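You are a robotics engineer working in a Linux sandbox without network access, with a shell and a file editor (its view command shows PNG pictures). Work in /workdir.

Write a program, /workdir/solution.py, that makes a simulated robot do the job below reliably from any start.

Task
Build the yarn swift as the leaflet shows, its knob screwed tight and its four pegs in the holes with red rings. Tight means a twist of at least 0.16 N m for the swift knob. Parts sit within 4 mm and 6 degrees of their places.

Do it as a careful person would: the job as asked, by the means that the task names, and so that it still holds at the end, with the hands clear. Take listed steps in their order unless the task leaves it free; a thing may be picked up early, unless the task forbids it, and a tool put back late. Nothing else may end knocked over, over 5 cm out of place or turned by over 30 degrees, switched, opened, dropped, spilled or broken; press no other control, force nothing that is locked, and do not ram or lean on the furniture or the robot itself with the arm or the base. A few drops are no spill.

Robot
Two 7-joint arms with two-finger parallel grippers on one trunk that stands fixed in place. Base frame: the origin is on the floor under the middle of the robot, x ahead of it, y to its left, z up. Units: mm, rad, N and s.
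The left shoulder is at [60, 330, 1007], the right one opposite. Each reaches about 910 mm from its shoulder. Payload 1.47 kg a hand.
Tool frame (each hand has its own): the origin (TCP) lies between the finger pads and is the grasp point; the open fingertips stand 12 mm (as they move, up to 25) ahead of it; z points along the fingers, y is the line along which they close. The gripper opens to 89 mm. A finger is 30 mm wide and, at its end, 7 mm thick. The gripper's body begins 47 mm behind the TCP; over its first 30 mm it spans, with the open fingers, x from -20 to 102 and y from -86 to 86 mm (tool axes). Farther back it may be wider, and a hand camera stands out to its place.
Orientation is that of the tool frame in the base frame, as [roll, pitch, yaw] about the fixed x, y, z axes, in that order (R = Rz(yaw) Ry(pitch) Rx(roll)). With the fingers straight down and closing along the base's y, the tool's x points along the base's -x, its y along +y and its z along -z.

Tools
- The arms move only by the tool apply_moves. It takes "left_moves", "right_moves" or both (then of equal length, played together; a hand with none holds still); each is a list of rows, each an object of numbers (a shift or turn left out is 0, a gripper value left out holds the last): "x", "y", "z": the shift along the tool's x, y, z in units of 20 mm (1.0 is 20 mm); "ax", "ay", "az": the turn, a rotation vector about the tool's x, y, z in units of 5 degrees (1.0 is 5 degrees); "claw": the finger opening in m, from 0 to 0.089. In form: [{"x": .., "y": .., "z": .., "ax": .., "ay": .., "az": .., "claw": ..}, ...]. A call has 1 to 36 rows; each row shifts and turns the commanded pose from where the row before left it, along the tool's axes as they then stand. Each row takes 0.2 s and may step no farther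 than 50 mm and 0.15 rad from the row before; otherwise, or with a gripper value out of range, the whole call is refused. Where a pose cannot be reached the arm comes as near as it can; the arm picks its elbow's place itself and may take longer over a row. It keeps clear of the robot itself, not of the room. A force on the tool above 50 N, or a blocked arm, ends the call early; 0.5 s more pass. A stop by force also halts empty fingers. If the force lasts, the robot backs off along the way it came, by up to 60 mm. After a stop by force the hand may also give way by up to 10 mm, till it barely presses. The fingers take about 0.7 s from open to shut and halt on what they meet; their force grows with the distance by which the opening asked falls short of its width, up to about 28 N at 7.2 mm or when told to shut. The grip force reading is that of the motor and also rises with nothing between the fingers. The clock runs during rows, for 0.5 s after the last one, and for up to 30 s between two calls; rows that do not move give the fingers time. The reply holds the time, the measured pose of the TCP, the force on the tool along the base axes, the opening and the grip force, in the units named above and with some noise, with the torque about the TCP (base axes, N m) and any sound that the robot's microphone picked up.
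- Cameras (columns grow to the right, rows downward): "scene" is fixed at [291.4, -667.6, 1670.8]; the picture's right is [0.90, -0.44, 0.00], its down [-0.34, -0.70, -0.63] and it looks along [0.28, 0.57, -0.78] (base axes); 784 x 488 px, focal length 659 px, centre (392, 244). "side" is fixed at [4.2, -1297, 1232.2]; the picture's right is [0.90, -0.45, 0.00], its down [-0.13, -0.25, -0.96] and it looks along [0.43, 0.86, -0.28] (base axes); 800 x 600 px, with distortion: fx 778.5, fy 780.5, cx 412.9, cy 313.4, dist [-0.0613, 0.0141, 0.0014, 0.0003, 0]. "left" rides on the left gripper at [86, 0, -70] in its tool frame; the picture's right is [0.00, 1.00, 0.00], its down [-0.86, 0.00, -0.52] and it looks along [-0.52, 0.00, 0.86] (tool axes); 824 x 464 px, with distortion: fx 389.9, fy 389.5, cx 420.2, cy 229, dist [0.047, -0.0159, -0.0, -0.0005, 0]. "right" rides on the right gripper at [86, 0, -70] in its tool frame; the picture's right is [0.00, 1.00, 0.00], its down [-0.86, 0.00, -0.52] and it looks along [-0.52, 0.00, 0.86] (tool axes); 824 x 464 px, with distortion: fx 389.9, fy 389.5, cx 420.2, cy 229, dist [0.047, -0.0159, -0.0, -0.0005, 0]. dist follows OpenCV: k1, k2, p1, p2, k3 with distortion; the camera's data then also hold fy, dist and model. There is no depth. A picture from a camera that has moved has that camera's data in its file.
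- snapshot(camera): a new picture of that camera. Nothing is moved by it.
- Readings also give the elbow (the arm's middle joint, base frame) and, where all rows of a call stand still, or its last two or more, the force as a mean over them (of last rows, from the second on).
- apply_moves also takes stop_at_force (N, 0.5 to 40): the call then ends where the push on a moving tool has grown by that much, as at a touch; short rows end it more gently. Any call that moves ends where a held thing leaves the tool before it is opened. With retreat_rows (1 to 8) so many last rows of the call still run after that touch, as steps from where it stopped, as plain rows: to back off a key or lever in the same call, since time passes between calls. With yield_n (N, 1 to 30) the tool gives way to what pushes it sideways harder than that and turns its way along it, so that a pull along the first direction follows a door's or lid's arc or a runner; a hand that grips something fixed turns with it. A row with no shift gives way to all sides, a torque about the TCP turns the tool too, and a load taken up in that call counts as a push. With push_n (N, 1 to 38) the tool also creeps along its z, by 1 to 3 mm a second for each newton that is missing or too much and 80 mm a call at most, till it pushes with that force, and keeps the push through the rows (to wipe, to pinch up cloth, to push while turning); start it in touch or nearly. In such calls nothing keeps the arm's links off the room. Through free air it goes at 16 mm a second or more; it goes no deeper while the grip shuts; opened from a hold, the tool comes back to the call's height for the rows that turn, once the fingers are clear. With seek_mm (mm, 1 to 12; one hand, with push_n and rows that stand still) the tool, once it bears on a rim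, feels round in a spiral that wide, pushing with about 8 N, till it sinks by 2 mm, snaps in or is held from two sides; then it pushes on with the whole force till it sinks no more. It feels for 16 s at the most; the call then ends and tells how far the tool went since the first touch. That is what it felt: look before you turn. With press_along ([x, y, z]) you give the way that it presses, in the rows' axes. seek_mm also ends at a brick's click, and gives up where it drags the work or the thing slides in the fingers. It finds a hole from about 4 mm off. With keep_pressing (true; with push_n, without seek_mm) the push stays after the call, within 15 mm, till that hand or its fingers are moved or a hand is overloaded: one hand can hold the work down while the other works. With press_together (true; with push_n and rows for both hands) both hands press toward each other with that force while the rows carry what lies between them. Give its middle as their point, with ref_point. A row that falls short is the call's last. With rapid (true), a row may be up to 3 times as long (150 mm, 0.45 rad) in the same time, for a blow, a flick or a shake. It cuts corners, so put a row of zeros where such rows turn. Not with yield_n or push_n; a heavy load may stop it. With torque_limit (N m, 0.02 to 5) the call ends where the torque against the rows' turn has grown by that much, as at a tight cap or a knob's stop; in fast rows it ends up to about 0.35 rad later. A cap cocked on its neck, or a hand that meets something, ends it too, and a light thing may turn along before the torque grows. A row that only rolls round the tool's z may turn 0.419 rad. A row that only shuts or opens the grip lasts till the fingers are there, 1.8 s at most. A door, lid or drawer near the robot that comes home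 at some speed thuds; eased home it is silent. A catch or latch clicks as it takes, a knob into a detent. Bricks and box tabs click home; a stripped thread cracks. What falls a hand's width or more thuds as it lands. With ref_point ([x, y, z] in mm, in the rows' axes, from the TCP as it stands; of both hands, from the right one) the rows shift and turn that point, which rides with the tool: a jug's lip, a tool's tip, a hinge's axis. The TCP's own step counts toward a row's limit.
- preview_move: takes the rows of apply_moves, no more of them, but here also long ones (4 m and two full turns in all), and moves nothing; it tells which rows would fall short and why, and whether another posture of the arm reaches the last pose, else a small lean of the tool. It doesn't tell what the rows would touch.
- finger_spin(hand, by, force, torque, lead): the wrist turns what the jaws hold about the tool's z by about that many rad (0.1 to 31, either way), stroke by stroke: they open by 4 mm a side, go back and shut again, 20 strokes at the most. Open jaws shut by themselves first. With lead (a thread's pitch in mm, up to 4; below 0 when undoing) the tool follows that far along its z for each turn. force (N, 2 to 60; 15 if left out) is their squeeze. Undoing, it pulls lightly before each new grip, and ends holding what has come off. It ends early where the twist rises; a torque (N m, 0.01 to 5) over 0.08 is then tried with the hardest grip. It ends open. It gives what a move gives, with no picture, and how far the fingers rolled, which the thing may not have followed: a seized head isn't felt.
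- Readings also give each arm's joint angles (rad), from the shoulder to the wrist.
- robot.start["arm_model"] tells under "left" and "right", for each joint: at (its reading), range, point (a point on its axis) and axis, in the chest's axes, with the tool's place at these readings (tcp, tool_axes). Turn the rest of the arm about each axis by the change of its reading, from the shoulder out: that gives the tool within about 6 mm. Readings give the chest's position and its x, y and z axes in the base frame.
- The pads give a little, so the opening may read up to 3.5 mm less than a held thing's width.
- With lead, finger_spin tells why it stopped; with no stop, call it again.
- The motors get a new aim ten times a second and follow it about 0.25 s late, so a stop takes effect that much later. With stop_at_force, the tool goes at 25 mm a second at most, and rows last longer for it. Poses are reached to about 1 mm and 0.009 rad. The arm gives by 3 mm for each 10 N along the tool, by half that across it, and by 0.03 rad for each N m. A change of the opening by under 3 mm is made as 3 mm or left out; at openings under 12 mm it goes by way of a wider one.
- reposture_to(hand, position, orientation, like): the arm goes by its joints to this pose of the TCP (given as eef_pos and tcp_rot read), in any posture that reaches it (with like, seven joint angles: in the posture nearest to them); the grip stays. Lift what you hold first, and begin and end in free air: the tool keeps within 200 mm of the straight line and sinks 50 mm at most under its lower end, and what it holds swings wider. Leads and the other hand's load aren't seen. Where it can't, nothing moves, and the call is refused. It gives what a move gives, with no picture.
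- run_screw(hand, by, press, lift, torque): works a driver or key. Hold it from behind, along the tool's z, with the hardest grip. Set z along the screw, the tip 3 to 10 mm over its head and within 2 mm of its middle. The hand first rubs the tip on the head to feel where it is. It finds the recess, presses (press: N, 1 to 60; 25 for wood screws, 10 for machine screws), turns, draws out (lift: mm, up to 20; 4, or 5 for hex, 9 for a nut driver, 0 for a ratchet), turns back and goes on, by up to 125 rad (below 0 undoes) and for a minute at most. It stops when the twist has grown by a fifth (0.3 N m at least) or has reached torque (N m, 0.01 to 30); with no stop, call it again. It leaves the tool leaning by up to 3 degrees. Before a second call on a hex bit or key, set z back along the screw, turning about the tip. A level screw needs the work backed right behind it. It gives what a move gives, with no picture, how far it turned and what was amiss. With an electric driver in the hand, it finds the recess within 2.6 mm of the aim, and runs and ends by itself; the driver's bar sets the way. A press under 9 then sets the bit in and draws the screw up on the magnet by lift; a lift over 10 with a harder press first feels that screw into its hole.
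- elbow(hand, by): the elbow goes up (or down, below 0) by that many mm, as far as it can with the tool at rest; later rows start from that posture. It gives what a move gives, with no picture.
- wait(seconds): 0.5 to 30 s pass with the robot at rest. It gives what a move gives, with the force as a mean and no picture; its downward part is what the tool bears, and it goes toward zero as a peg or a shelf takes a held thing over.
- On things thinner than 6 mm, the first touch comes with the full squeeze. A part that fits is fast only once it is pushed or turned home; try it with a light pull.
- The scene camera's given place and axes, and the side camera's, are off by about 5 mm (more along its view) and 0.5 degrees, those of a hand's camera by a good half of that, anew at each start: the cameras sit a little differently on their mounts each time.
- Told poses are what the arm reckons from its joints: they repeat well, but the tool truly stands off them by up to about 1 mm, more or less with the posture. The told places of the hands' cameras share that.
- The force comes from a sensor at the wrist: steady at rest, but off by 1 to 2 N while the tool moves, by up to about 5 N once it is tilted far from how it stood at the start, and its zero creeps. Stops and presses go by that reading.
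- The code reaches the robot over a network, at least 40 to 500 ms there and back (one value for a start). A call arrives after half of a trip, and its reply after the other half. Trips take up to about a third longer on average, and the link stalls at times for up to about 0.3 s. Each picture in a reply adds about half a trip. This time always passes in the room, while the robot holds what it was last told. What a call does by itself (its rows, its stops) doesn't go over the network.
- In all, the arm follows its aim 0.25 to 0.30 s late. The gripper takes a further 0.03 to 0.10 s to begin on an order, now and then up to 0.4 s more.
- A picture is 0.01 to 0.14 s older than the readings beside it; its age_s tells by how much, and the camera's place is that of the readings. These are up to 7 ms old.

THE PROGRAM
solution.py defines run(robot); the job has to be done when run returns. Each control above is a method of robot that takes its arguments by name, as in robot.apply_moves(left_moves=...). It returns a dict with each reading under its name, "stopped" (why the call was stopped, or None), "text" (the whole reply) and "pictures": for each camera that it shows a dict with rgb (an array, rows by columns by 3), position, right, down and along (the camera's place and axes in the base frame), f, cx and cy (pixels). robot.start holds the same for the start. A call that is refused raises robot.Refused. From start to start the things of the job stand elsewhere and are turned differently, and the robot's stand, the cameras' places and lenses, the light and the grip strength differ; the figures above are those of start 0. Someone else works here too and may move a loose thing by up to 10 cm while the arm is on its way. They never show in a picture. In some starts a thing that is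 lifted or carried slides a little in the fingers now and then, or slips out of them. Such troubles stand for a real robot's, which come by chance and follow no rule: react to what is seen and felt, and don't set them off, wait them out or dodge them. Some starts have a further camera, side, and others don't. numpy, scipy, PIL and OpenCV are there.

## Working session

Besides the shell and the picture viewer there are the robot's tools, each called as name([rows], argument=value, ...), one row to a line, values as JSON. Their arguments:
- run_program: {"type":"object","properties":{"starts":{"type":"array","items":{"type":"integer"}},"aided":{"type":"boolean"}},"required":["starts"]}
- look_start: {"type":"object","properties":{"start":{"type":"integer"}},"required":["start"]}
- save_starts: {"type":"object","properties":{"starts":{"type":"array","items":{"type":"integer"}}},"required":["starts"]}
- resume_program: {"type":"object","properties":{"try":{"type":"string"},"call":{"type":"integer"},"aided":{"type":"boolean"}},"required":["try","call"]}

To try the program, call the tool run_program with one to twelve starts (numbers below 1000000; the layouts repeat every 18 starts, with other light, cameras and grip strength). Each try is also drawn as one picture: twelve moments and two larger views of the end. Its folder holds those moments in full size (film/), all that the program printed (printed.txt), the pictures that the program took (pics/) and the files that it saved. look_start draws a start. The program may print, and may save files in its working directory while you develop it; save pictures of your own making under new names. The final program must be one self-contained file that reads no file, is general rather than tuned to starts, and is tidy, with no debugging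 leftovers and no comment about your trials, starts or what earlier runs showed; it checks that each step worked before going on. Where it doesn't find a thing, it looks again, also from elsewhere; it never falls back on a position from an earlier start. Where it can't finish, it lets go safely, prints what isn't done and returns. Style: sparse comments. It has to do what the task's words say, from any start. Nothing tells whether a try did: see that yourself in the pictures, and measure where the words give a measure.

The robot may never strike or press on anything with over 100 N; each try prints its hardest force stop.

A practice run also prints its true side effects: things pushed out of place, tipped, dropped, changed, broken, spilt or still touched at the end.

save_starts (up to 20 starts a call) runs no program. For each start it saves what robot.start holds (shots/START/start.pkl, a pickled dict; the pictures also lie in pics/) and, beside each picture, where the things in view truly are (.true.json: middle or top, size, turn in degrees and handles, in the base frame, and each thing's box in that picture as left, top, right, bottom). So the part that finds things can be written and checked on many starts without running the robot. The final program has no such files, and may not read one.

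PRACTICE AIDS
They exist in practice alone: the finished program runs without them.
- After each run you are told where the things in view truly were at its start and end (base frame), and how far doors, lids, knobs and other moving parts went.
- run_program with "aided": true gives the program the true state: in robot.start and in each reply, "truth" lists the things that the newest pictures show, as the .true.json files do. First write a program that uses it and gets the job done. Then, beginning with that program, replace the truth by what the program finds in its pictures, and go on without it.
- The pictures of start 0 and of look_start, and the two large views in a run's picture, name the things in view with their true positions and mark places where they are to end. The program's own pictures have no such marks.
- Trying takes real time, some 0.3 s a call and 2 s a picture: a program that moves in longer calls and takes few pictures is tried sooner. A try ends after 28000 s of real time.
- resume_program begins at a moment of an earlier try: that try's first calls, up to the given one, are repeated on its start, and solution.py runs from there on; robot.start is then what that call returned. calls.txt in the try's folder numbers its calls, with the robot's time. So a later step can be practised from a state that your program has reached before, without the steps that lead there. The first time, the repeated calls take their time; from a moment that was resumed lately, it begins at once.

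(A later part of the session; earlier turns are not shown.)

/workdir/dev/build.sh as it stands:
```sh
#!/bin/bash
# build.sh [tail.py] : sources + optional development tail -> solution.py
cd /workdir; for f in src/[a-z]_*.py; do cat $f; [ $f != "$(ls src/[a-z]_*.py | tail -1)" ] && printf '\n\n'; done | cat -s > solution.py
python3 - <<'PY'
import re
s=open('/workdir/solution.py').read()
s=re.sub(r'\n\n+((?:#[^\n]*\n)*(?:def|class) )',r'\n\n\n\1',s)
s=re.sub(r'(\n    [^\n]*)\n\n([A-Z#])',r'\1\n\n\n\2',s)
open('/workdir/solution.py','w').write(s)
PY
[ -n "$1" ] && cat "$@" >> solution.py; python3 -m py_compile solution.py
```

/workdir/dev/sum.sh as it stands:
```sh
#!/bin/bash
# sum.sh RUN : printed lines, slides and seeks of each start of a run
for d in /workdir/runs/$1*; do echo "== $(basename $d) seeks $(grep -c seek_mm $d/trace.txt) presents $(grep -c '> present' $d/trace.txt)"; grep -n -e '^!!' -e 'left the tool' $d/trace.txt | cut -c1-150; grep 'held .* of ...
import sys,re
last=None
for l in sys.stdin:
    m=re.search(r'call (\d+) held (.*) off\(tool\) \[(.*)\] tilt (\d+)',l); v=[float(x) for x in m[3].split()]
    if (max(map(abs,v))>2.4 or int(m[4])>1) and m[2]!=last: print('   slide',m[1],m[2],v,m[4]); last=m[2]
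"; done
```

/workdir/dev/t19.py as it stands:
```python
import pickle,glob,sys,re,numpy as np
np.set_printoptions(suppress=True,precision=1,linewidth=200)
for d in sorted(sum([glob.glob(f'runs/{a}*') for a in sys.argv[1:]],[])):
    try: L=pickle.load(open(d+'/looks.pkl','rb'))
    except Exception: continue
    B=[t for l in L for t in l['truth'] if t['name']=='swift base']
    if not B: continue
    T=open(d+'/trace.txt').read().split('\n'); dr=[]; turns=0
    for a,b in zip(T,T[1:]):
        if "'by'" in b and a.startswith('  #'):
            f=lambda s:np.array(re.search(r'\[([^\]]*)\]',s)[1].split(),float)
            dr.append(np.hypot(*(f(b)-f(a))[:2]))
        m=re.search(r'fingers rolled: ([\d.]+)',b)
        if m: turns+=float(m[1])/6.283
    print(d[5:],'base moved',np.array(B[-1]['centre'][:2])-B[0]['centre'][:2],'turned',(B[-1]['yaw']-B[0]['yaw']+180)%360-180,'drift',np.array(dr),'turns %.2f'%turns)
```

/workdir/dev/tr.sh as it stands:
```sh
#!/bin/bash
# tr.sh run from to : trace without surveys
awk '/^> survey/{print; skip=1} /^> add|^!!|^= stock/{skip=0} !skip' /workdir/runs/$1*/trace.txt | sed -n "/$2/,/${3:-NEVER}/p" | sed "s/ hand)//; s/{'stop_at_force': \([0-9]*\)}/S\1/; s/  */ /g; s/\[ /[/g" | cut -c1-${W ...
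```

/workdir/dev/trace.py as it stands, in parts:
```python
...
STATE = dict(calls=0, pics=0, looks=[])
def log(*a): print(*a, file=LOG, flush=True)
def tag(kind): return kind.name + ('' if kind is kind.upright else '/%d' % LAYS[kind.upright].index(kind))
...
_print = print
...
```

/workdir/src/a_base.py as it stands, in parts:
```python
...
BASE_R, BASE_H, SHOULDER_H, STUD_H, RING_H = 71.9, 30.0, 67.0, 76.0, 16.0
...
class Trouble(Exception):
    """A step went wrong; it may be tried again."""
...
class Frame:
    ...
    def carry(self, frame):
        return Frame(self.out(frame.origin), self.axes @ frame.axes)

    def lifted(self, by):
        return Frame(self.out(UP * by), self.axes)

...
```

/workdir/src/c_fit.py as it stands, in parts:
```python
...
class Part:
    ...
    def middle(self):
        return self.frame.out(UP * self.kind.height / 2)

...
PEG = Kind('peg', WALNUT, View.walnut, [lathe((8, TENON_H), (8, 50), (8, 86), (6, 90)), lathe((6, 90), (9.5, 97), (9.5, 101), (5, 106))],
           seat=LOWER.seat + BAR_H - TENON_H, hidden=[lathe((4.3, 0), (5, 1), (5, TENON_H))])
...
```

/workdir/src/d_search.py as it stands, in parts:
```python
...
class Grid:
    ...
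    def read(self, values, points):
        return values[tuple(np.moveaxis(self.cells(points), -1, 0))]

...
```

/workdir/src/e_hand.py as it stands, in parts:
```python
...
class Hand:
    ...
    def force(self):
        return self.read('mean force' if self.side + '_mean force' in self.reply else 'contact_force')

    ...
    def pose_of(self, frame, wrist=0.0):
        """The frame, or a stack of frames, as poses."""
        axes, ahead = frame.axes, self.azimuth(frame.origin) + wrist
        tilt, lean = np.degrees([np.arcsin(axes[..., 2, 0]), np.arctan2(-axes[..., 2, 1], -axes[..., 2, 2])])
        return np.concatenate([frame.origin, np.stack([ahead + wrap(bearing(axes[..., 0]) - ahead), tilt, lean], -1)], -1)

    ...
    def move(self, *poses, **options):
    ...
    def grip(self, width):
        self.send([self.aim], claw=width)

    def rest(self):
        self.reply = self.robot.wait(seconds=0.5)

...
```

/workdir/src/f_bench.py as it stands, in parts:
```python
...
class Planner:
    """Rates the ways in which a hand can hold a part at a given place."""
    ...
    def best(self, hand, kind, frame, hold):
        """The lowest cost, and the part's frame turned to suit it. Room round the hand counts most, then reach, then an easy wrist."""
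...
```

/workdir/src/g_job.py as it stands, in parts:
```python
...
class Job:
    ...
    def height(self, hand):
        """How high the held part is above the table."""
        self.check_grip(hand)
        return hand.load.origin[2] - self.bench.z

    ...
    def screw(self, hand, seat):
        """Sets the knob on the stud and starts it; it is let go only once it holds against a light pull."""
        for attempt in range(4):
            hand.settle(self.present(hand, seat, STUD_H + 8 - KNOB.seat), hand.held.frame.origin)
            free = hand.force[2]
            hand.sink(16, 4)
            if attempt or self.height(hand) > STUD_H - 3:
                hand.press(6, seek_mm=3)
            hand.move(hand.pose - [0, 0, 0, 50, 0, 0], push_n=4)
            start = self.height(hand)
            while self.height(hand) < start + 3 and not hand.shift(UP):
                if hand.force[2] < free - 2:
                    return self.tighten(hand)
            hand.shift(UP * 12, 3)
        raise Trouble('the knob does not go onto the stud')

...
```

run_program(starts=[69,44,50,71,72,73], aided=true)

```text
start 69: the program ran to its end; ended at 649 s after 279 calls; force stops 0; side effects: none; picture: runs/035_start69/film.png
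truly, at the start (base frame, mm): swift base middle [554.0, -72.0, 758.0], turned 10.0 degrees; bearing ring middle [437.0, -267.0, 728.0], turned 168.0 degrees; lower swift arm middle [561.0, 207.0, 730.0], turned -4.0 degrees; upper swift arm middle [569.0, -357.0, 730.0], turned -169.0 degrees; swift peg middle [631.0, 93.0, 783.0], turned -80.0 degrees; swift peg middle [694.0, 104.0, 783.0], turned -80.0 degrees; swift peg middle [536.0, -241.0, 783.0], turned -76.0 degrees; swift peg middle [599.0, -226.0, 783.0], turned -76.0 degrees; swift knob middle [401.0, 17.0, 729.0], turned 53.0 degrees; peg block middle [568.0, -233.0, 732.0], turned -76.0 degrees; peg block middle [663.0, 99.0, 732.0], turned -80.0 degrees; braiding stand leg middle [630.0, -471.0, 821.0], turned -90.0 degrees; braiding stand top middle [480.0, -505.0, 743.0], turned -90.0 degrees
truly, at the end (base frame, mm): swift base middle [554.0, -72.0, 758.0], turned 5.0 degrees; bearing ring middle [554.0, -73.0, 758.0], turned -126.0 degrees; lower swift arm middle [554.0, -72.0, 776.0], turned -50.0 degrees; upper swift arm middle [554.0, -73.0, 776.0], turned -140.0 degrees; swift peg middle [464.0, -147.0, 825.0], turned -109.0 degrees; swift peg middle [479.0, 18.0, 825.0], turned -102.0 degrees; swift peg middle [644.0, 2.0, 825.0], turned -38.0 degrees; swift peg middle [628.0, -162.0, 825.0], turned -62.0 degrees; swift knob middle [554.0, -72.0, 796.0], turned 50.0 degrees; braiding stand top middle [480.0, -505.0, 743.0], turned -90.0 degrees; braiding stand leg middle [630.0, -471.0, 821.0], turned -90.0 degrees; braiding stand leg middle [630.0, -539.0, 821.0], turned -90.0 degrees; rest block middle [480.0, -505.0, 727.0], turned -90.0 degrees; braiding stand leg middle [690.0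, -471.0, 821.0], turned -90.0 degrees; braiding stand leg middle [690.0, -539.0, 821.0], turned -90.0 degrees; large counterweight middle [415.0, -680.0, 726.0], turned -90.0 degrees
The swift is built, its knob is tight and its four pegs are in the red-ringed holes.

start 44: the program ran to its end; ended at 756 s after 348 calls; force stops 0; side effects: none; picture: runs/035_start44/film.png
truly, at the start (base frame, mm): swift base middle [427.0, 6.0, 758.0], turned 179.0 degrees; bearing ring middle [453.0, -135.0, 728.0], turned -89.0 degrees; lower swift arm middle [598.0, 152.0, 730.0], turned 0.0 degrees; upper swift arm middle [524.0, -347.0, 730.0], turned 157.0 degrees; swift peg middle [563.0, -66.0, 783.0], turned -58.0 degrees; swift peg middle [617.0, -32.0, 783.0], turned -58.0 degrees; swift peg middle [458.0, -200.0, 783.0], turned -88.0 degrees; swift peg middle [522.0, -198.0, 783.0], turned -88.0 degrees; swift knob middle [639.0, -169.0, 729.0], turned -37.0 degrees; peg block middle [490.0, -199.0, 732.0], turned -88.0 degrees; peg block middle [590.0, -49.0, 732.0], turned -58.0 degrees; braiding stand leg middle [630.0, -521.0, 821.0], turned -90.0 degrees
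truly, at the end (base frame, mm): swift base middle [422.0, 2.0, 758.0], turned 178.0 degrees; bearing ring middle [422.0, 2.0, 758.0], turned -130.0 degrees; lower swift arm middle [422.0, 2.0, 776.0], turned -61.0 degrees; upper swift arm middle [422.0, 3.0, 776.0], turned -151.0 degrees; swift peg middle [319.0, -54.0, 825.0], turned -49.0 degrees; swift peg middle [478.0, -100.0, 825.0], turned -51.0 degrees; swift peg middle [366.0, 105.0, 825.0], turned -50.0 degrees; swift peg middle [525.0, 59.0, 825.0], turned -74.0 degrees; swift knob middle [422.0, 2.0, 796.0], turned -10.0 degrees; braiding stand top middle [480.0, -555.0, 743.0], turned -90.0 degrees; braiding stand leg middle [630.0, -521.0, 821.0], turned -90.0 degrees; rest block middle [480.0, -555.0, 727.0], turned -90.0 degrees; braiding stand leg middle [630.0, -589.0, 821.0], turned -90.0 degrees; braiding stand leg middle [690.0, -521.0, 821.0], turned -90.0 degrees; braiding stand leg middle [690.0, -589.0, 821.0], turned -90.0 degrees; large counterweight middle [415.0, -730.0, 726.0], turned -90.0 degrees
The swift is built, its knob is tight and its four pegs are in the red-ringed holes.

start 50: the program ran to its end; ended at 736 s after 335 calls; force stops 0; side effects: none; picture: runs/035_start50/film.png
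truly, at the start (base frame, mm): swift base middle [616.0, -87.0, 758.0], turned 70.0 degrees; bearing ring middle [487.0, -279.0, 728.0], turned -13.0 degrees; lower swift arm middle [633.0, 162.0, 730.0], turned -6.0 degrees; upper swift arm middle [592.0, -362.0, 730.0], turned -171.0 degrees; swift peg middle [660.0, 65.0, 783.0], turned -93.0 degrees; swift peg middle [724.0, 62.0, 783.0], turned -93.0 degrees; swift peg middle [616.0, -257.0, 783.0], turned -90.0 degrees; swift peg middle [680.0, -257.0, 783.0], turned -90.0 degrees; swift knob middle [473.0, -75.0, 729.0], turned -140.0 degrees; peg block middle [692.0, 63.0, 732.0], turned -93.0 degrees; peg block middle [648.0, -257.0, 732.0], turned -90.0 degrees; braiding stand leg middle [680.0, -521.0, 821.0], turned -90.0 degrees; braiding stand top middle [530.0, -555.0, 743.0], turned -90.0 degrees; rest block middle [530.0, -555.0, 727.0], turned -90.0 degrees
truly, at the end (base frame, mm): swift base middle [615.0, -86.0, 758.0], turned 69.0 degrees; bearing ring middle [615.0, -87.0, 758.0], turned -54.0 degrees; lower swift arm middle [615.0, -86.0, 776.0], turned -56.0 degrees; upper swift arm middle [615.0, -87.0, 776.0], turned -146.0 degrees; swift peg middle [518.0, -152.0, 825.0], turned -112.0 degrees; swift peg middle [712.0, -21.0, 825.0], turned -89.0 degrees; swift peg middle [550.0, 10.0, 825.0], turned -67.0 degrees; swift peg middle [681.0, -184.0, 825.0], turned -136.0 degrees; swift knob middle [615.0, -86.0, 796.0], turned -104.0 degrees; braiding stand top middle [530.0, -555.0, 743.0], turned -90.0 degrees; rest block middle [530.0, -555.0, 727.0], turned -90.0 degrees; braiding stand leg middle [680.0, -521.0, 821.0], turned -90.0 degrees; braiding stand leg middle [680.0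, -589.0, 821.0], turned -90.0 degrees; large counterweight middle [465.0, -730.0, 726.0], turned -90.0 degrees; braiding stand leg middle [740.0, -521.0, 821.0], turned -90.0 degrees; braiding stand leg middle [740.0, -589.0, 821.0], turned -90.0 degrees
Setback: the bearing ring is not in the fingers.
The swift is built, its knob is tight and its four pegs are in the red-ringed holes.

start 71: the program ran to its end; ended at 796 s after 317 calls; force stops 0; side effects: none; picture: runs/035_start71/film.png
truly, at the start (base frame, mm): swift base middle [419.0, -134.0, 758.0], turned 79.0 degrees; bearing ring middle [519.0, 0.0, 728.0], turned 80.0 degrees; lower swift arm middle [544.0, 148.0, 730.0], turned 6.0 degrees; upper swift arm middle [540.0, -334.0, 730.0], turned -3.0 degrees; swift peg middle [610.0, 62.0, 783.0], turned -94.0 degrees; swift peg middle [674.0, 57.0, 783.0], turned -94.0 degrees; swift peg middle [620.0, -271.0, 783.0], turned -86.0 degrees; swift peg middle [684.0, -266.0, 783.0], turned -86.0 degrees; swift knob middle [640.0, -431.0, 729.0], turned -120.0 degrees; peg block middle [642.0, 59.0, 732.0], turned -94.0 degrees; peg block middle [652.0, -268.0, 732.0], turned -86.0 degrees; braiding stand leg middle [630.0, -521.0, 821.0], turned -90.0 degrees
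truly, at the end (base frame, mm): swift base middle [418.0, -132.0, 758.0], turned 78.0 degrees; bearing ring middle [418.0, -132.0, 758.0], turned 56.0 degrees; lower swift arm middle [418.0, -132.0, 776.0], turned -45.0 degrees; upper swift arm middle [418.0, -133.0, 776.0], turned 45.0 degrees; swift peg middle [335.0, -49.0, 825.0], turned -119.0 degrees; swift peg middle [335.0, -215.0, 825.0], turned -140.0 degrees; swift peg middle [500.0, -215.0, 825.0], turned -78.0 degrees; swift peg middle [501.0, -50.0, 825.0], turned -38.0 degrees; swift knob middle [418.0, -132.0, 796.0], turned -127.0 degrees; braiding stand top middle [480.0, -555.0, 743.0], turned -90.0 degrees; braiding stand leg middle [630.0, -521.0, 821.0], turned -90.0 degrees; rest block middle [480.0, -555.0, 727.0], turned -90.0 degrees; braiding stand leg middle [630.0, -589.0, 821.0], turned -90.0 degrees; braiding stand leg middle [690.0, -521.0, 821.0], turned -90.0 degrees; braiding stand leg middle [690.0, -589.0, 821.0], turned -90.0 degrees; large counterweight middle [415.0, -730.0, 726.0], turned -90.0 degrees
The swift is built, its knob is tight and its four pegs are in the red-ringed holes.

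start 72: the program ran to its end; ended at 718 s after 290 calls; force stops 0; side effects: none; picture: runs/035_start72/film.png
truly, at the start (base frame, mm): swift base middle [671.0, -42.0, 758.0], turned -115.0 degrees; bearing ring middle [459.0, -164.0, 728.0], turned 111.0 degrees; lower swift arm middle [602.0, 215.0, 730.0], turned -2.0 degrees; upper swift arm middle [631.0, -356.0, 730.0], turned -7.0 degrees; swift peg middle [649.0, 114.0, 783.0], turned -73.0 degrees; swift peg middle [711.0, 133.0, 783.0], turned -73.0 degrees; swift peg middle [642.0, -233.0, 783.0], turned -72.0 degrees; swift peg middle [703.0, -213.0, 783.0], turned -72.0 degrees; swift knob middle [539.0, -22.0, 729.0], turned 76.0 degrees; peg block middle [680.0, 123.0, 732.0], turned -73.0 degrees; peg block middle [672.0, -223.0, 732.0], turned -72.0 degrees
truly, at the end (base frame, mm): swift base middle [671.0, -42.0, 758.0], turned -118.0 degrees; bearing ring middle [671.0, -42.0, 758.0], turned 119.0 degrees; lower swift arm middle [671.0, -42.0, 776.0], turned -55.0 degrees; upper swift arm middle [671.0, -42.0, 776.0], turned 35.0 degrees; swift peg middle [603.0, 53.0, 825.0], turned -88.0 degrees; swift peg middle [766.0, 26.0, 825.0], turned -77.0 degrees; swift peg middle [739.0, -138.0, 825.0], turned -27.0 degrees; swift peg middle [576.0, -110.0, 825.0], turned -67.0 degrees; swift knob middle [671.0, -42.0, 796.0], turned 104.0 degrees; braiding stand top middle [530.0, -505.0, 743.0], turned -90.0 degrees; rest block middle [530.0, -505.0, 727.0], turned -90.0 degrees; braiding stand leg middle [680.0, -471.0, 821.0], turned -90.0 degrees; braiding stand leg middle [680.0, -539.0, 821.0], turned -90.0 degrees; large counterweight middle [465.0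, -680.0, 726.0], turned -90.0 degrees; braiding stand leg middle [740.0, -471.0, 821.0], turned -90.0 degrees; braiding stand leg middle [740.0, -539.0, 821.0], turned -90.0 degrees
The swift is built, its knob is tight and its four pegs are in the red-ringed holes.

start 73: the program ran to its end; ended at 759 s after 316 calls; force stops 0; side effects: none; picture: runs/035_start73/film.png
truly, at the start (base frame, mm): swift base middle [543.0, -128.0, 758.0], turned -10.0 degrees; bearing ring middle [343.0, -21.0, 728.0], turned -171.0 degrees; lower swift arm middle [472.0, 112.0, 730.0], turned 2.0 degrees; upper swift arm middle [538.0, -397.0, 730.0], turned -180.0 degrees; swift peg middle [441.0, 13.0, 783.0], turned -74.0 degrees; swift peg middle [502.0, 31.0, 783.0], turned -74.0 degrees; swift peg middle [465.0, -289.0, 783.0], turned -86.0 degrees; swift peg middle [528.0, -285.0, 783.0], turned -86.0 degrees; swift knob middle [361.0, -319.0, 729.0], turned 53.0 degrees; peg block middle [497.0, -287.0, 732.0], turned -86.0 degrees; braiding stand leg middle [580.0, -571.0, 821.0], turned -90.0 degrees; peg block middle [471.0, 22.0, 732.0], turned -74.0 degrees; braiding stand leg middle [640.0, -571.0, 821.0], turned -90.0 degrees; braiding stand top middle [430.0, -605.0, 743.0], turned -90.0 degrees; rest block middle [430.0, -605.0, 727.0], turned -90.0 degrees; braiding stand leg middle [580.0, -639.0, 821.0], turned -90.0 degrees
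truly, at the end (base frame, mm): swift base middle [543.0, -127.0, 758.0], turned -10.0 degrees; bearing ring middle [543.0, -128.0, 758.0], turned -172.0 degrees; lower swift arm middle [543.0, -127.0, 776.0], turned -40.0 degrees; upper swift arm middle [543.0, -127.0, 776.0], turned -130.0 degrees; swift peg middle [632.0, -204.0, 825.0], turned -94.0 degrees; swift peg middle [467.0, -216.0, 825.0], turned -101.0 degrees; swift peg middle [619.0, -38.0, 825.0], turned -21.0 degrees; swift peg middle [455.0, -52.0, 825.0], turned -48.0 degrees; swift knob middle [543.0, -127.0, 796.0], turned 70.0 degrees; braiding stand leg middle [580.0, -571.0, 821.0], turned -90.0 degrees; braiding stand top middle [430.0, -605.0, 743.0], turned -90.0 degrees; braiding stand leg middle [580.0, -639.0, 821.0], turned -90.0 degrees; braiding stand leg middle [640.0, -571.0, 821.0], turned -90.0 degrees; rest block middle [430.0, -605.0, 727.0], turned -90.0 degrees; peg block middle [496.0, -287.0, 732.0], turned -86.0 degrees; leg block middle [610.0, -605.0, 733.0], turned -90.0 degrees
Setback: the upper arm is not between the fingers.
The swift is built, its knob is tight and its four pegs are in the red-ringed holes.
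```

```bash
cd /workdir; python3 dev/t19.py 035; dev/sum.sh 035; W=190 dev/tr.sh 035_start50 '> add bearing' '> add lower' | grep -v agree | head -30;  W=190 dev/tr.sh 035_start44 '> add bearing' '> tighten' | grep -v -e agree -e ' fit '
```

```text
035_start44 base moved [-5. -4.] turned -1.0 drift [0.4 0.4 0.1 1.1 0.3 0.2] turns 5.81
035_start50 base moved [-1.  1.] turned -1.0 drift [0.3 0.7 0.4 0.4 0.4 0.4] turns 5.72
035_start69 base moved [0. 0.] turned -5.0 drift [0.4 0.4 0.5 0.2 0.3 0.5] turns 5.75
035_start71 base moved [-1.  2.] turned -1.0 drift [2.5 0.5 0.3 0.6 0.7 0.8] turns 5.89
035_start72 base moved [0. 0.] turned -3.0 drift [0.8 0.4 0.7 0.5 0.6 0.4] turns 5.84
035_start73 base moved [0. 1.] turned 0.0 drift [1.4 1.2 0.4 0.4 0.8 0.6] turns 5.87
== 035_start44 seeks 2 presents 11
506:!! The swift is built, its knob is tight and its four pegs are in the red-ringed holes.
   slide 77 lower swift arm [0.0, 0.2, 7.3] 3
== 035_start50 seeks 0 presents 9
90:  #55 102s r [ 540.2 -198.1  808.7] F [-0.3  0.   0.5] op 0.0  row 6 (right hand): the held thing left the tool 
91:!! Setback: the bearing ring is not in the fingers.
519:!! The swift is built, its knob is tight and its four pegs are in the red-ringed holes.
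   slide 89 bearing ring [0.7, 0.1, 5.8] 1
   slide 135 upper swift arm [1.0, 0.3, 6.9] 4
== 035_start69 seeks 2 presents 8
425:!! The swift is built, its knob is tight and its four pegs are in the red-ringed holes.
== 035_start71 seeks 3 presents 10
472:!! The swift is built, its knob is tight and its four pegs are in the red-ringed holes.
   slide 70 bearing ring [-1.3, -0.8, 1.9] 4
   slide 92 lower swift arm [-0.2, -0.6, 10.8] 5
== 035_start72 seeks 3 presents 8
432:!! The swift is built, its knob is tight and its four pegs are in the red-ringed holes.
== 035_start73 seeks 1 presents 8
163:!! Setback: the upper arm is not between the fingers.
490:!! The swift is built, its knob is tight and its four pegs are in the red-ringed holes.
   slide 152 swift knob [0.6, 0.0, 0.7] 2
> add bearing ring (after call 43)
> pick right (after call 43)
 #44 86s r [486. -278.9 826.5] F [0.3 0.2 -0.3] op 56.0 
 pic 13 call 46 j [0. 0.1 0.1 2.4 -0. 0.7 0.8]
 fit bearing ring 1 [486.8 -279.3 720.8] -40.0 moved [0.7 0. 0. ] lean 0.0 141/152
 #47 89s r [486.2 -279. 787.1] F [-0.1 0. -0.2] op 56.0 
 #48 90s r [487.7 -279.1 787.1] F [-0.2 -0.2 0. ] op 56.0 
 #49 91s r [486.2 -279.1 787.1] F [-0.2 -0.1 0.1] op 56.0 
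 #50 96s r [486.6 -279.1 747.1] F [-0.1 0. 0. ] op 56.0 S6 
 pic 14 call 52 j [0. 0.3 0.1 2.4 -0. 0.4 0.8]
 #53 98s r [486.7 -279.1 747.3] F [-0.2 -0. 0.1] op 42.0 
 #54 100s r [485.9 -279.2 777. ] F [-0.2 -0.2 -0.1] op 42.0 
> present right (after call 54)
 #55 102s r [540.2 -198.1 808.7] F [-0.3 0. 0.5] op 0.0 row 6 (right: the held thing left the tool 
!! Setback: the bearing ring is not in the fingers.
 #56 107s r [400. -479.8 1039.3] F [-0.3 -0.2 0.2] op 0.0 
> survey (after call 56)
= stock 6 1 [('lower arm', [632.0, 162.0, 731.0], 174), ('upper arm', [591.0, -361.0, 731.0], -171), ('bearing ring', [508.0, -245.0, 729.0], 0), ('knob', [472.0, -75.0, 730.0], 0), ('peg', 
> add bearing ring (after call 76)
> pick right (after call 76)
 #77 148s r [508.3 -243.4 826.4] F [-0. 0.2 -0.5] op 56.0 
 pic 21 call 79 j [-0. 0.2 0.2 2.3 -0.1 0.7 -0.6]
 fit bearing ring 1 [508.2 -244.5 720.8] 50.0 moved [0.7 -0.3 0. ] lean 0.0 143/152
 #80 150s r [509. -243.6 786.5] F [0. 0.1 -0.4] op 56.0 
 #81 151s r [508.3 -244.4 786.3] F [-0.2 0.1 -0.1] op 56.0 
 #82 156s r [507.8 -244.8 746.2] F [-0.2 0.1 -0. ] op 56.0 S6 
 pic 22 call 84 j [0. 0.4 0.2 2.3 -0.1 0.5 -0.6]
 #85 160s r [507.9 -244.8 746.3] F [-0.3 0.2 -0.1] op 41.2 
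 #86 162s r [508. -244.6 776.6] F [-0.3 0.1 -0.4] op 40.9 
> present right (after call 86)
> add bearing ring (after call 42)
> pick right (after call 42)
 #43 82s r [454.6 -133.8 826.9] F [0.1 0.1 0.1] op 56.0 
 pic 13 call 45 j [0.4 0.1 0.1 2.3 -0. 0.7 -0.9]
 #46 85s r [453.9 -134.6 787.3] F [0.1 -0. -0.3] op 56.0 
 #47 90s r [454.3 -134.4 747.2] F [0. -0.1 -0. ] op 56.0 S6 
 pic 14 call 49 j [0.4 0.3 0.1 2.4 -0. 0.5 -0.9]
 #50 92s r [454.4 -134.4 747.3] F [-0.1 -0. 0.1] op 41.2 
 #51 95s r [454.3 -134.5 776.9] F [-0.1 -0.1 -0.3] op 41.2 
> present right (after call 51)
 #52 98s r [428.9 6.8 846.7] F [-0.1 0.2 -0.3] op 41.2 
 pic 15 call 54 held bearing ring off(tool) [-0.2 -0.1 0.9] tilt 0 j [0.6 0.3 0.1 2.1 -0. 0.8 0.1]
 in hand [1. 0.2 0.9] [-0. -0.4 -0. ]
 #55 100s r [428.8 6.5 826.9] F [0. 0.1 -0.6] op 41.2 
 #56 102s r [428.3 5.6 826.6] F [0.1 0. -0.2] op 41.2 
 #57 109s r [428.2 6. 783.4] F [0.3 0.3 -0.4] op 41.2 {'stop_at_force': 2.5} 
 #58 111s r [427.9 6.1 777.6] F [0.2 0.1 0. ] op 41.2 {'stop_at_force': 2.5} row 7 (right: FORCE 
 #59 112s r [427.9 6.1 777.6] F [0.1 0. 0.1] op 41.2 {'stop_at_force': 2.5} row 3 (right: FORCE 
> let_go right bearing ring (after call 59)
 #60 114s r [427.9 6. 777.5] F [0. -0. 0.1] op 56.0 
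 #61 116s r [427.8 5.7 847.6] F [-0.1 0.1 -0. ] op 56.0 
 pic 16 call 63 j [0.7 0.3 0.1 2.1 -0. 0.8 0.1]
> add lower arm (after call 63)
> pick left (after call 63)
 #64 123s r [399.2 -480.6 1039.9] F [-0. -0.3 0.2] op 56.0 
 #65 127s l [561.8 151.5 829. ] F [0.1 -0.2 0.1] op 41.9 
 pic 17 call 67 j [0.4 0.4 -0.1 2. 0. 0.8 0.3]
 #68 130s l [562.3 151.5 789.6] F [0.2 -0.1 -0.3] op 41.9 
 #69 131s l [561.3 152.3 789.5] F [-0.1 -0. 0.1] op 41.9 
 #70 136s l [560.8 152.5 749.3] F [-0.2 0. 0.3] op 41.9 S6 
 pic 18 call 72 j [0.4 0.5 -0.1 2. 0.1 0.6 0.3]
 #73 139s l [560.9 152.5 749.5] F [-0.2 -0.1 0.6] op 28.1 
 #74 141s l [560.6 152.3 779.6] F [-0.2 0.1 -0.8] op 28.1 
> present left (after call 74)
 #75 145s l [408.3 38.5 850.3] F [-0.3 0.4 -1.1] op 28.1 
 pic 19 call 77 held lower swift arm off(tool) [0. 0.2 7.3] tilt 3 j [0.5 0.1 0.2 2.3 -0. 0.8 -0.3]
 in hand [-1. 0.8 -5.2] [-0.1 3.1 -0.1]
 #78 148s l [407.4 39.3 833.8] F [0. -0.1 -1.3] op 28.1 
 #79 153s l [407.2 39.1 805.3] F [0.8 -0.7 -0.2] op 28.1 {'stop_at_force': 2.5} row 25 (left: FORCE 
 #80 155s l [407.1 38.9 802.7] F [1.8 -1.8 -2.6] op 28.1 {'stop_at_force': 2.5} row 4 (left: FORCE 
 #81 156s l [407.1 39.4 800.2] F [1.9 -1.7 -3. ] op 28.1 {'stop_at_force': 2.5} row 5 (left: FORCE 
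 #82 158s l [406.8 39.2 798.6] F [-0.3 0.4 0. ] op 28.1 {'stop_at_force': 2.5} row 5 (left: FORCE 
 #83 159s l [407. 38.9 798.6] F [-0.3 0.1 0.4] op 28.1 {'stop_at_force': 2.5} row 3 (left: FORCE 
> let_go left lower arm (after call 83)
 #84 160s l [406.3 39.5 798.6] F [-0.1 0.3 0.2] op 42.5 
 #85 162s l [406.3 39.2 868.8] F [-0.2 0.4 0.2] op 42.5 
 pic 20 call 87 j [0.5 0. 0.2 2.3 0. 0.7 -0.4]
> add upper arm (after call 87)
> pick right (after call 87)
 #88 169s l [398.5 481. 1039.7] F [-0.1 0.6 0.3] op 42.5 
 #89 173s r [488.8 -332.5 828.5] F [0.3 -0. -0.1] op 41.9 
 pic 21 call 91 j [0.3 0.1 -0.3 2.4 0. 0.7 0.4]
 #92 175s r [489.1 -333.5 788.7] F [0.3 -0. -0.3] op 41.9 
 #93 176s r [490.5 -331.7 789. ] F [-0. -0. 0.1] op 41.9 
 #94 178s r [490.5 -333.1 788.8] F [0. 0.1 0.1] op 41.9 
 #95 183s r [490.3 -332.5 748.8] F [-0.1 -0. 0.1] op 41.9 S6 
 pic 22 call 97 j [0.2 0.3 -0.2 2.4 0.1 0.5 0.3]
 #98 185s r [490.3 -332.6 748.9] F [-0.2 -0.1 0.2] op 28.1 
 #99 187s r [490.5 -332.9 778.3] F [-0.3 0. -0.9] op 28.1 
> present right (after call 99)
 #100 192s r [394.3 -12.3 849.1] F [-0.1 0.3 -1.2] op 28.1 
 pic 23 call 102 held upper swift arm off(tool) [-0.3 -0. 1.3] tilt 0 j [0.6 0.1 0.1 2.2 -0. 0.8 0.3]
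 in hand [0.1 -0.1 0.3] [-0. 0.4 -0.1]
 #103 194s r [394.5 -13.1 827.8] F [-0. 0.1 -1.2] op 28.1 
 #104 196s r [394.5 -13.4 829.5] F [-0.3 -0.1 -1. ] op 28.1 
 #105 197s r [394.5 -12.1 830. ] F [-0.3 -0.2 -1.1] op 28.1 
 #106 200s r [394.8 -11.7 814.6] F [-0.3 0. 0.1] op 28.1 {'stop_at_force': 2.5} row 15 (right: FORCE 
 #107 202s r [394.7 -11.8 814.5] F [-0.2 -0.2 -0.7] op 28.1 {'stop_at_force': 2.5} row 3 (right: FORCE 
 #108 207s r [394.9 -12.3 794.7] F [-0.4 -0.6 0.2] op 28.1 {'push_n': 3, 'seek_mm': 2} row 3 (right: it sank and bears again, or is held from two sides the right tool went since the first to
 #109 208s r [395. -12.3 794.7] F [-0.2 -0.3 0.6] op 28.1 {'stop_at_force': 2.5} row 3 (right: FORCE 
 #110 210s r [394.9 -12.3 794.7] F [-0.2 -0.2 0.5] op 28.1 {'stop_at_force': 2.5} row 3 (right: FORCE 
> let_go right upper arm (after call 110)
 #111 211s r [395. -12.3 794.7] F [-0.2 -0.2 0.3] op 42.5 
 #112 213s r [394.7 -12.5 864.4] F [-0.3 -0.1 0.1] op 42.5 
 pic 24 call 114 j [0.6 0.1 0.1 2.2 -0. 0.8 0.3]
> add knob (after call 114)
> pick right (after call 114)
 #115 218s r [638.5 -169. 829.2] F [-0. -0.1 0.2] op 42.5 
 pic 25 call 117 j [0.3 0.6 -0. 1.6 0. 0.9 -0.1]
 #118 220s r [638.2 -168.9 788.6] F [0. -0. 0.1] op 42.5 
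 #119 222s r [639.6 -168.7 788.6] F [-0.2 0. 0.1] op 42.5 
 #120 223s r [638.2 -168.9 789. ] F [-0.3 0. 0.1] op 42.5 
 #121 228s r [638.9 -169.1 748.8] F [-0.1 -0.1 0.3] op 42.5 S6 
 pic 26 call 123 j [0.3 0.7 -0. 1.7 0. 0.8 -0.1]
 #124 231s r [638.9 -169.1 748.8] F [-0.1 -0.1 0.3] op 32.0 
 #125 233s r [639.1 -168.9 778.9] F [-0.2 -0.1 0.1] op 32.0 
> present right (after call 125)
 #126 237s r [426.7 6. 852.5] F [-0.5 0.2 -0. ] op 32.0 
 pic 27 call 128 held swift knob off(tool) [-0.4 -0.6 1.2] tilt 1 j [0.6 0.2 0.2 2.1 -0.1 0.8 0.1]
 in hand [0.3 0. 0.3] [-0.1 -0.9 0. ]
 #129 239s r [426.8 5.7 832.5] F [-0.2 0.1 -0.1] op 32.0 
 #130 242s r [427.3 6. 821.7] F [-0.4 -0.6 0.8] op 32.0 S4 row 8 (right: FORCE 
 #131 243s r [427.3 6. 821.7] F [-0.4 -0.3 0.9] op 32.0 S4 row 3 (right: FORCE 
 #132 260s r [424.7 3.7 821.2] F [-0.4 -0.6 5.8] op 32.0 {'push_n': 6, 'seek_mm': 3} the right tool went since the first touch: [-2.5, -2.0, -0.3]
 #133 262s r [424.8 3.4 821.1] F [2.3 -1. 3.4] op 32.0 {'push_n': 4} 
 #134 263s r [424.8 3.4 821.1] F [3.6 -0.2 1.7] op 32.0 
 #135 265s r [424.8 3.3 821.1] F [4.3 0.3 0.1] op 32.0 
 #136 266s r [424.6 3.3 821.1] F [4.9 1.1 -1.9] op 32.0 
 #137 267s r [424.5 3.2 821.1] F [4.7 1. -2. ] op 32.0 
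 #138 268s r [423.2 2.5 821.4] F [3.3 -0.4 -3.7] op 32.0 
> tighten right (after call 138)
```

```bash
cd /workdir; python3 - <<'E'
p='src/g_job.py'; s=open(p).read()
s=s.replace("            if attempt or self.height(hand) > STUD_H - 3:\n","            if attempt:\n")
s=s.replace("hand.force[2] < free - 2:","hand.force[2] < free - 1.5:")
open(p,'w').write(s)
E
cat > dev/x10.py <<'E'


# ---- development: deliberate drops along the way, to practise the recovery ----
DROPS = {'peg': 2}
LEAN = {}
UNTIL = 99
_present = Job.present
def present(self, hand, seat, above):
    kind = hand.held.kind
    if not hasattr(self, 'rng'): self.rng = np.random.default_rng(int(abs(self.robot.start['left_eef_pos'][0] * 1000 + self.robot.start['right_eef_pos'][1] * 10)) + SALT); self.drops = dict(DROPS); self.last = None
    if self.drops.get(kind.name, 0) and self.last != len(self.bench.built):
        self.drops[kind.name] -= 1; self.last = len(self.bench.built)
        frame = Planner(self.bench, *self.bench.built[:4]).best(hand, kind, self.bench.swift.carry(seat), hand.held.frame.inverse)[1]
        route = self.bench.route(hand, hand.pose_of(frame.lifted(above + 20).carry(hand.held.frame.inverse)))
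        k = self.rng.integers(1, len(route) - 2)
        if kind.name in LEAN:
            lean = self.rng.choice(LEAN[kind.name]) * hand.sign
            hand.move(route[1] + [0, 0, 60, 0, 0, 0], route[1] + [0, 0, 70, 0, 0, -lean])
        else:
            hand.move(*route[:k + 1])
        _print('DROP', kind.name, hand.side, hand.pose); log('!! DROP', kind.name, hand.pose)
        hand.grip(kind.width + 20); hand.rest(); hand.held = None
        if kind.name in LEAN: hand.move(hand.pose + [0, 0, 70, 0, 0, 0], hand.pose * [1, 1, 1, 1, 1, 0] + [0, 0, 70, 0, 0, 0])
        raise Trouble('dropped on purpose')
    return _present(self, hand, seat, above)
Job.present = present
_add = Job.add
class Enough(Exception): pass
def add(self, kind):
    if len(self.bench.built) > UNTIL: raise Enough
    return _add(self, kind)
Job.add = add
_survey = Job.survey
def survey(self):
    n = len(STATE['looks']); _survey(self); seen = {}
    for l in STATE['looks'][n:]:
        for t in l['truth']:
            if t['tilt'] > 3 or t['name'] == 'swift knob': seen[str(t['centre'])] = (t['name'], t['centre'], t['yaw'], t['tilt'])
    if hasattr(self, 'rng'): _print('  truth', list(seen.values()), 'found', [(tag(p.kind), p.middle.round().tolist(), round(p.frame.yaw), round(np.degrees(np.arccos(min(1, p.frame.axes[2, 2]))))) for p in self.bench.loose if p.kind is not PEG])
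Job.survey = survey
_run2 = run
def run(robot):
    try: _run2(robot)
    except Enough: _print('enough')
SALT = 0
E
dev/build.sh dev/trace.py dev/x10.py
```

```text
(no output)
```

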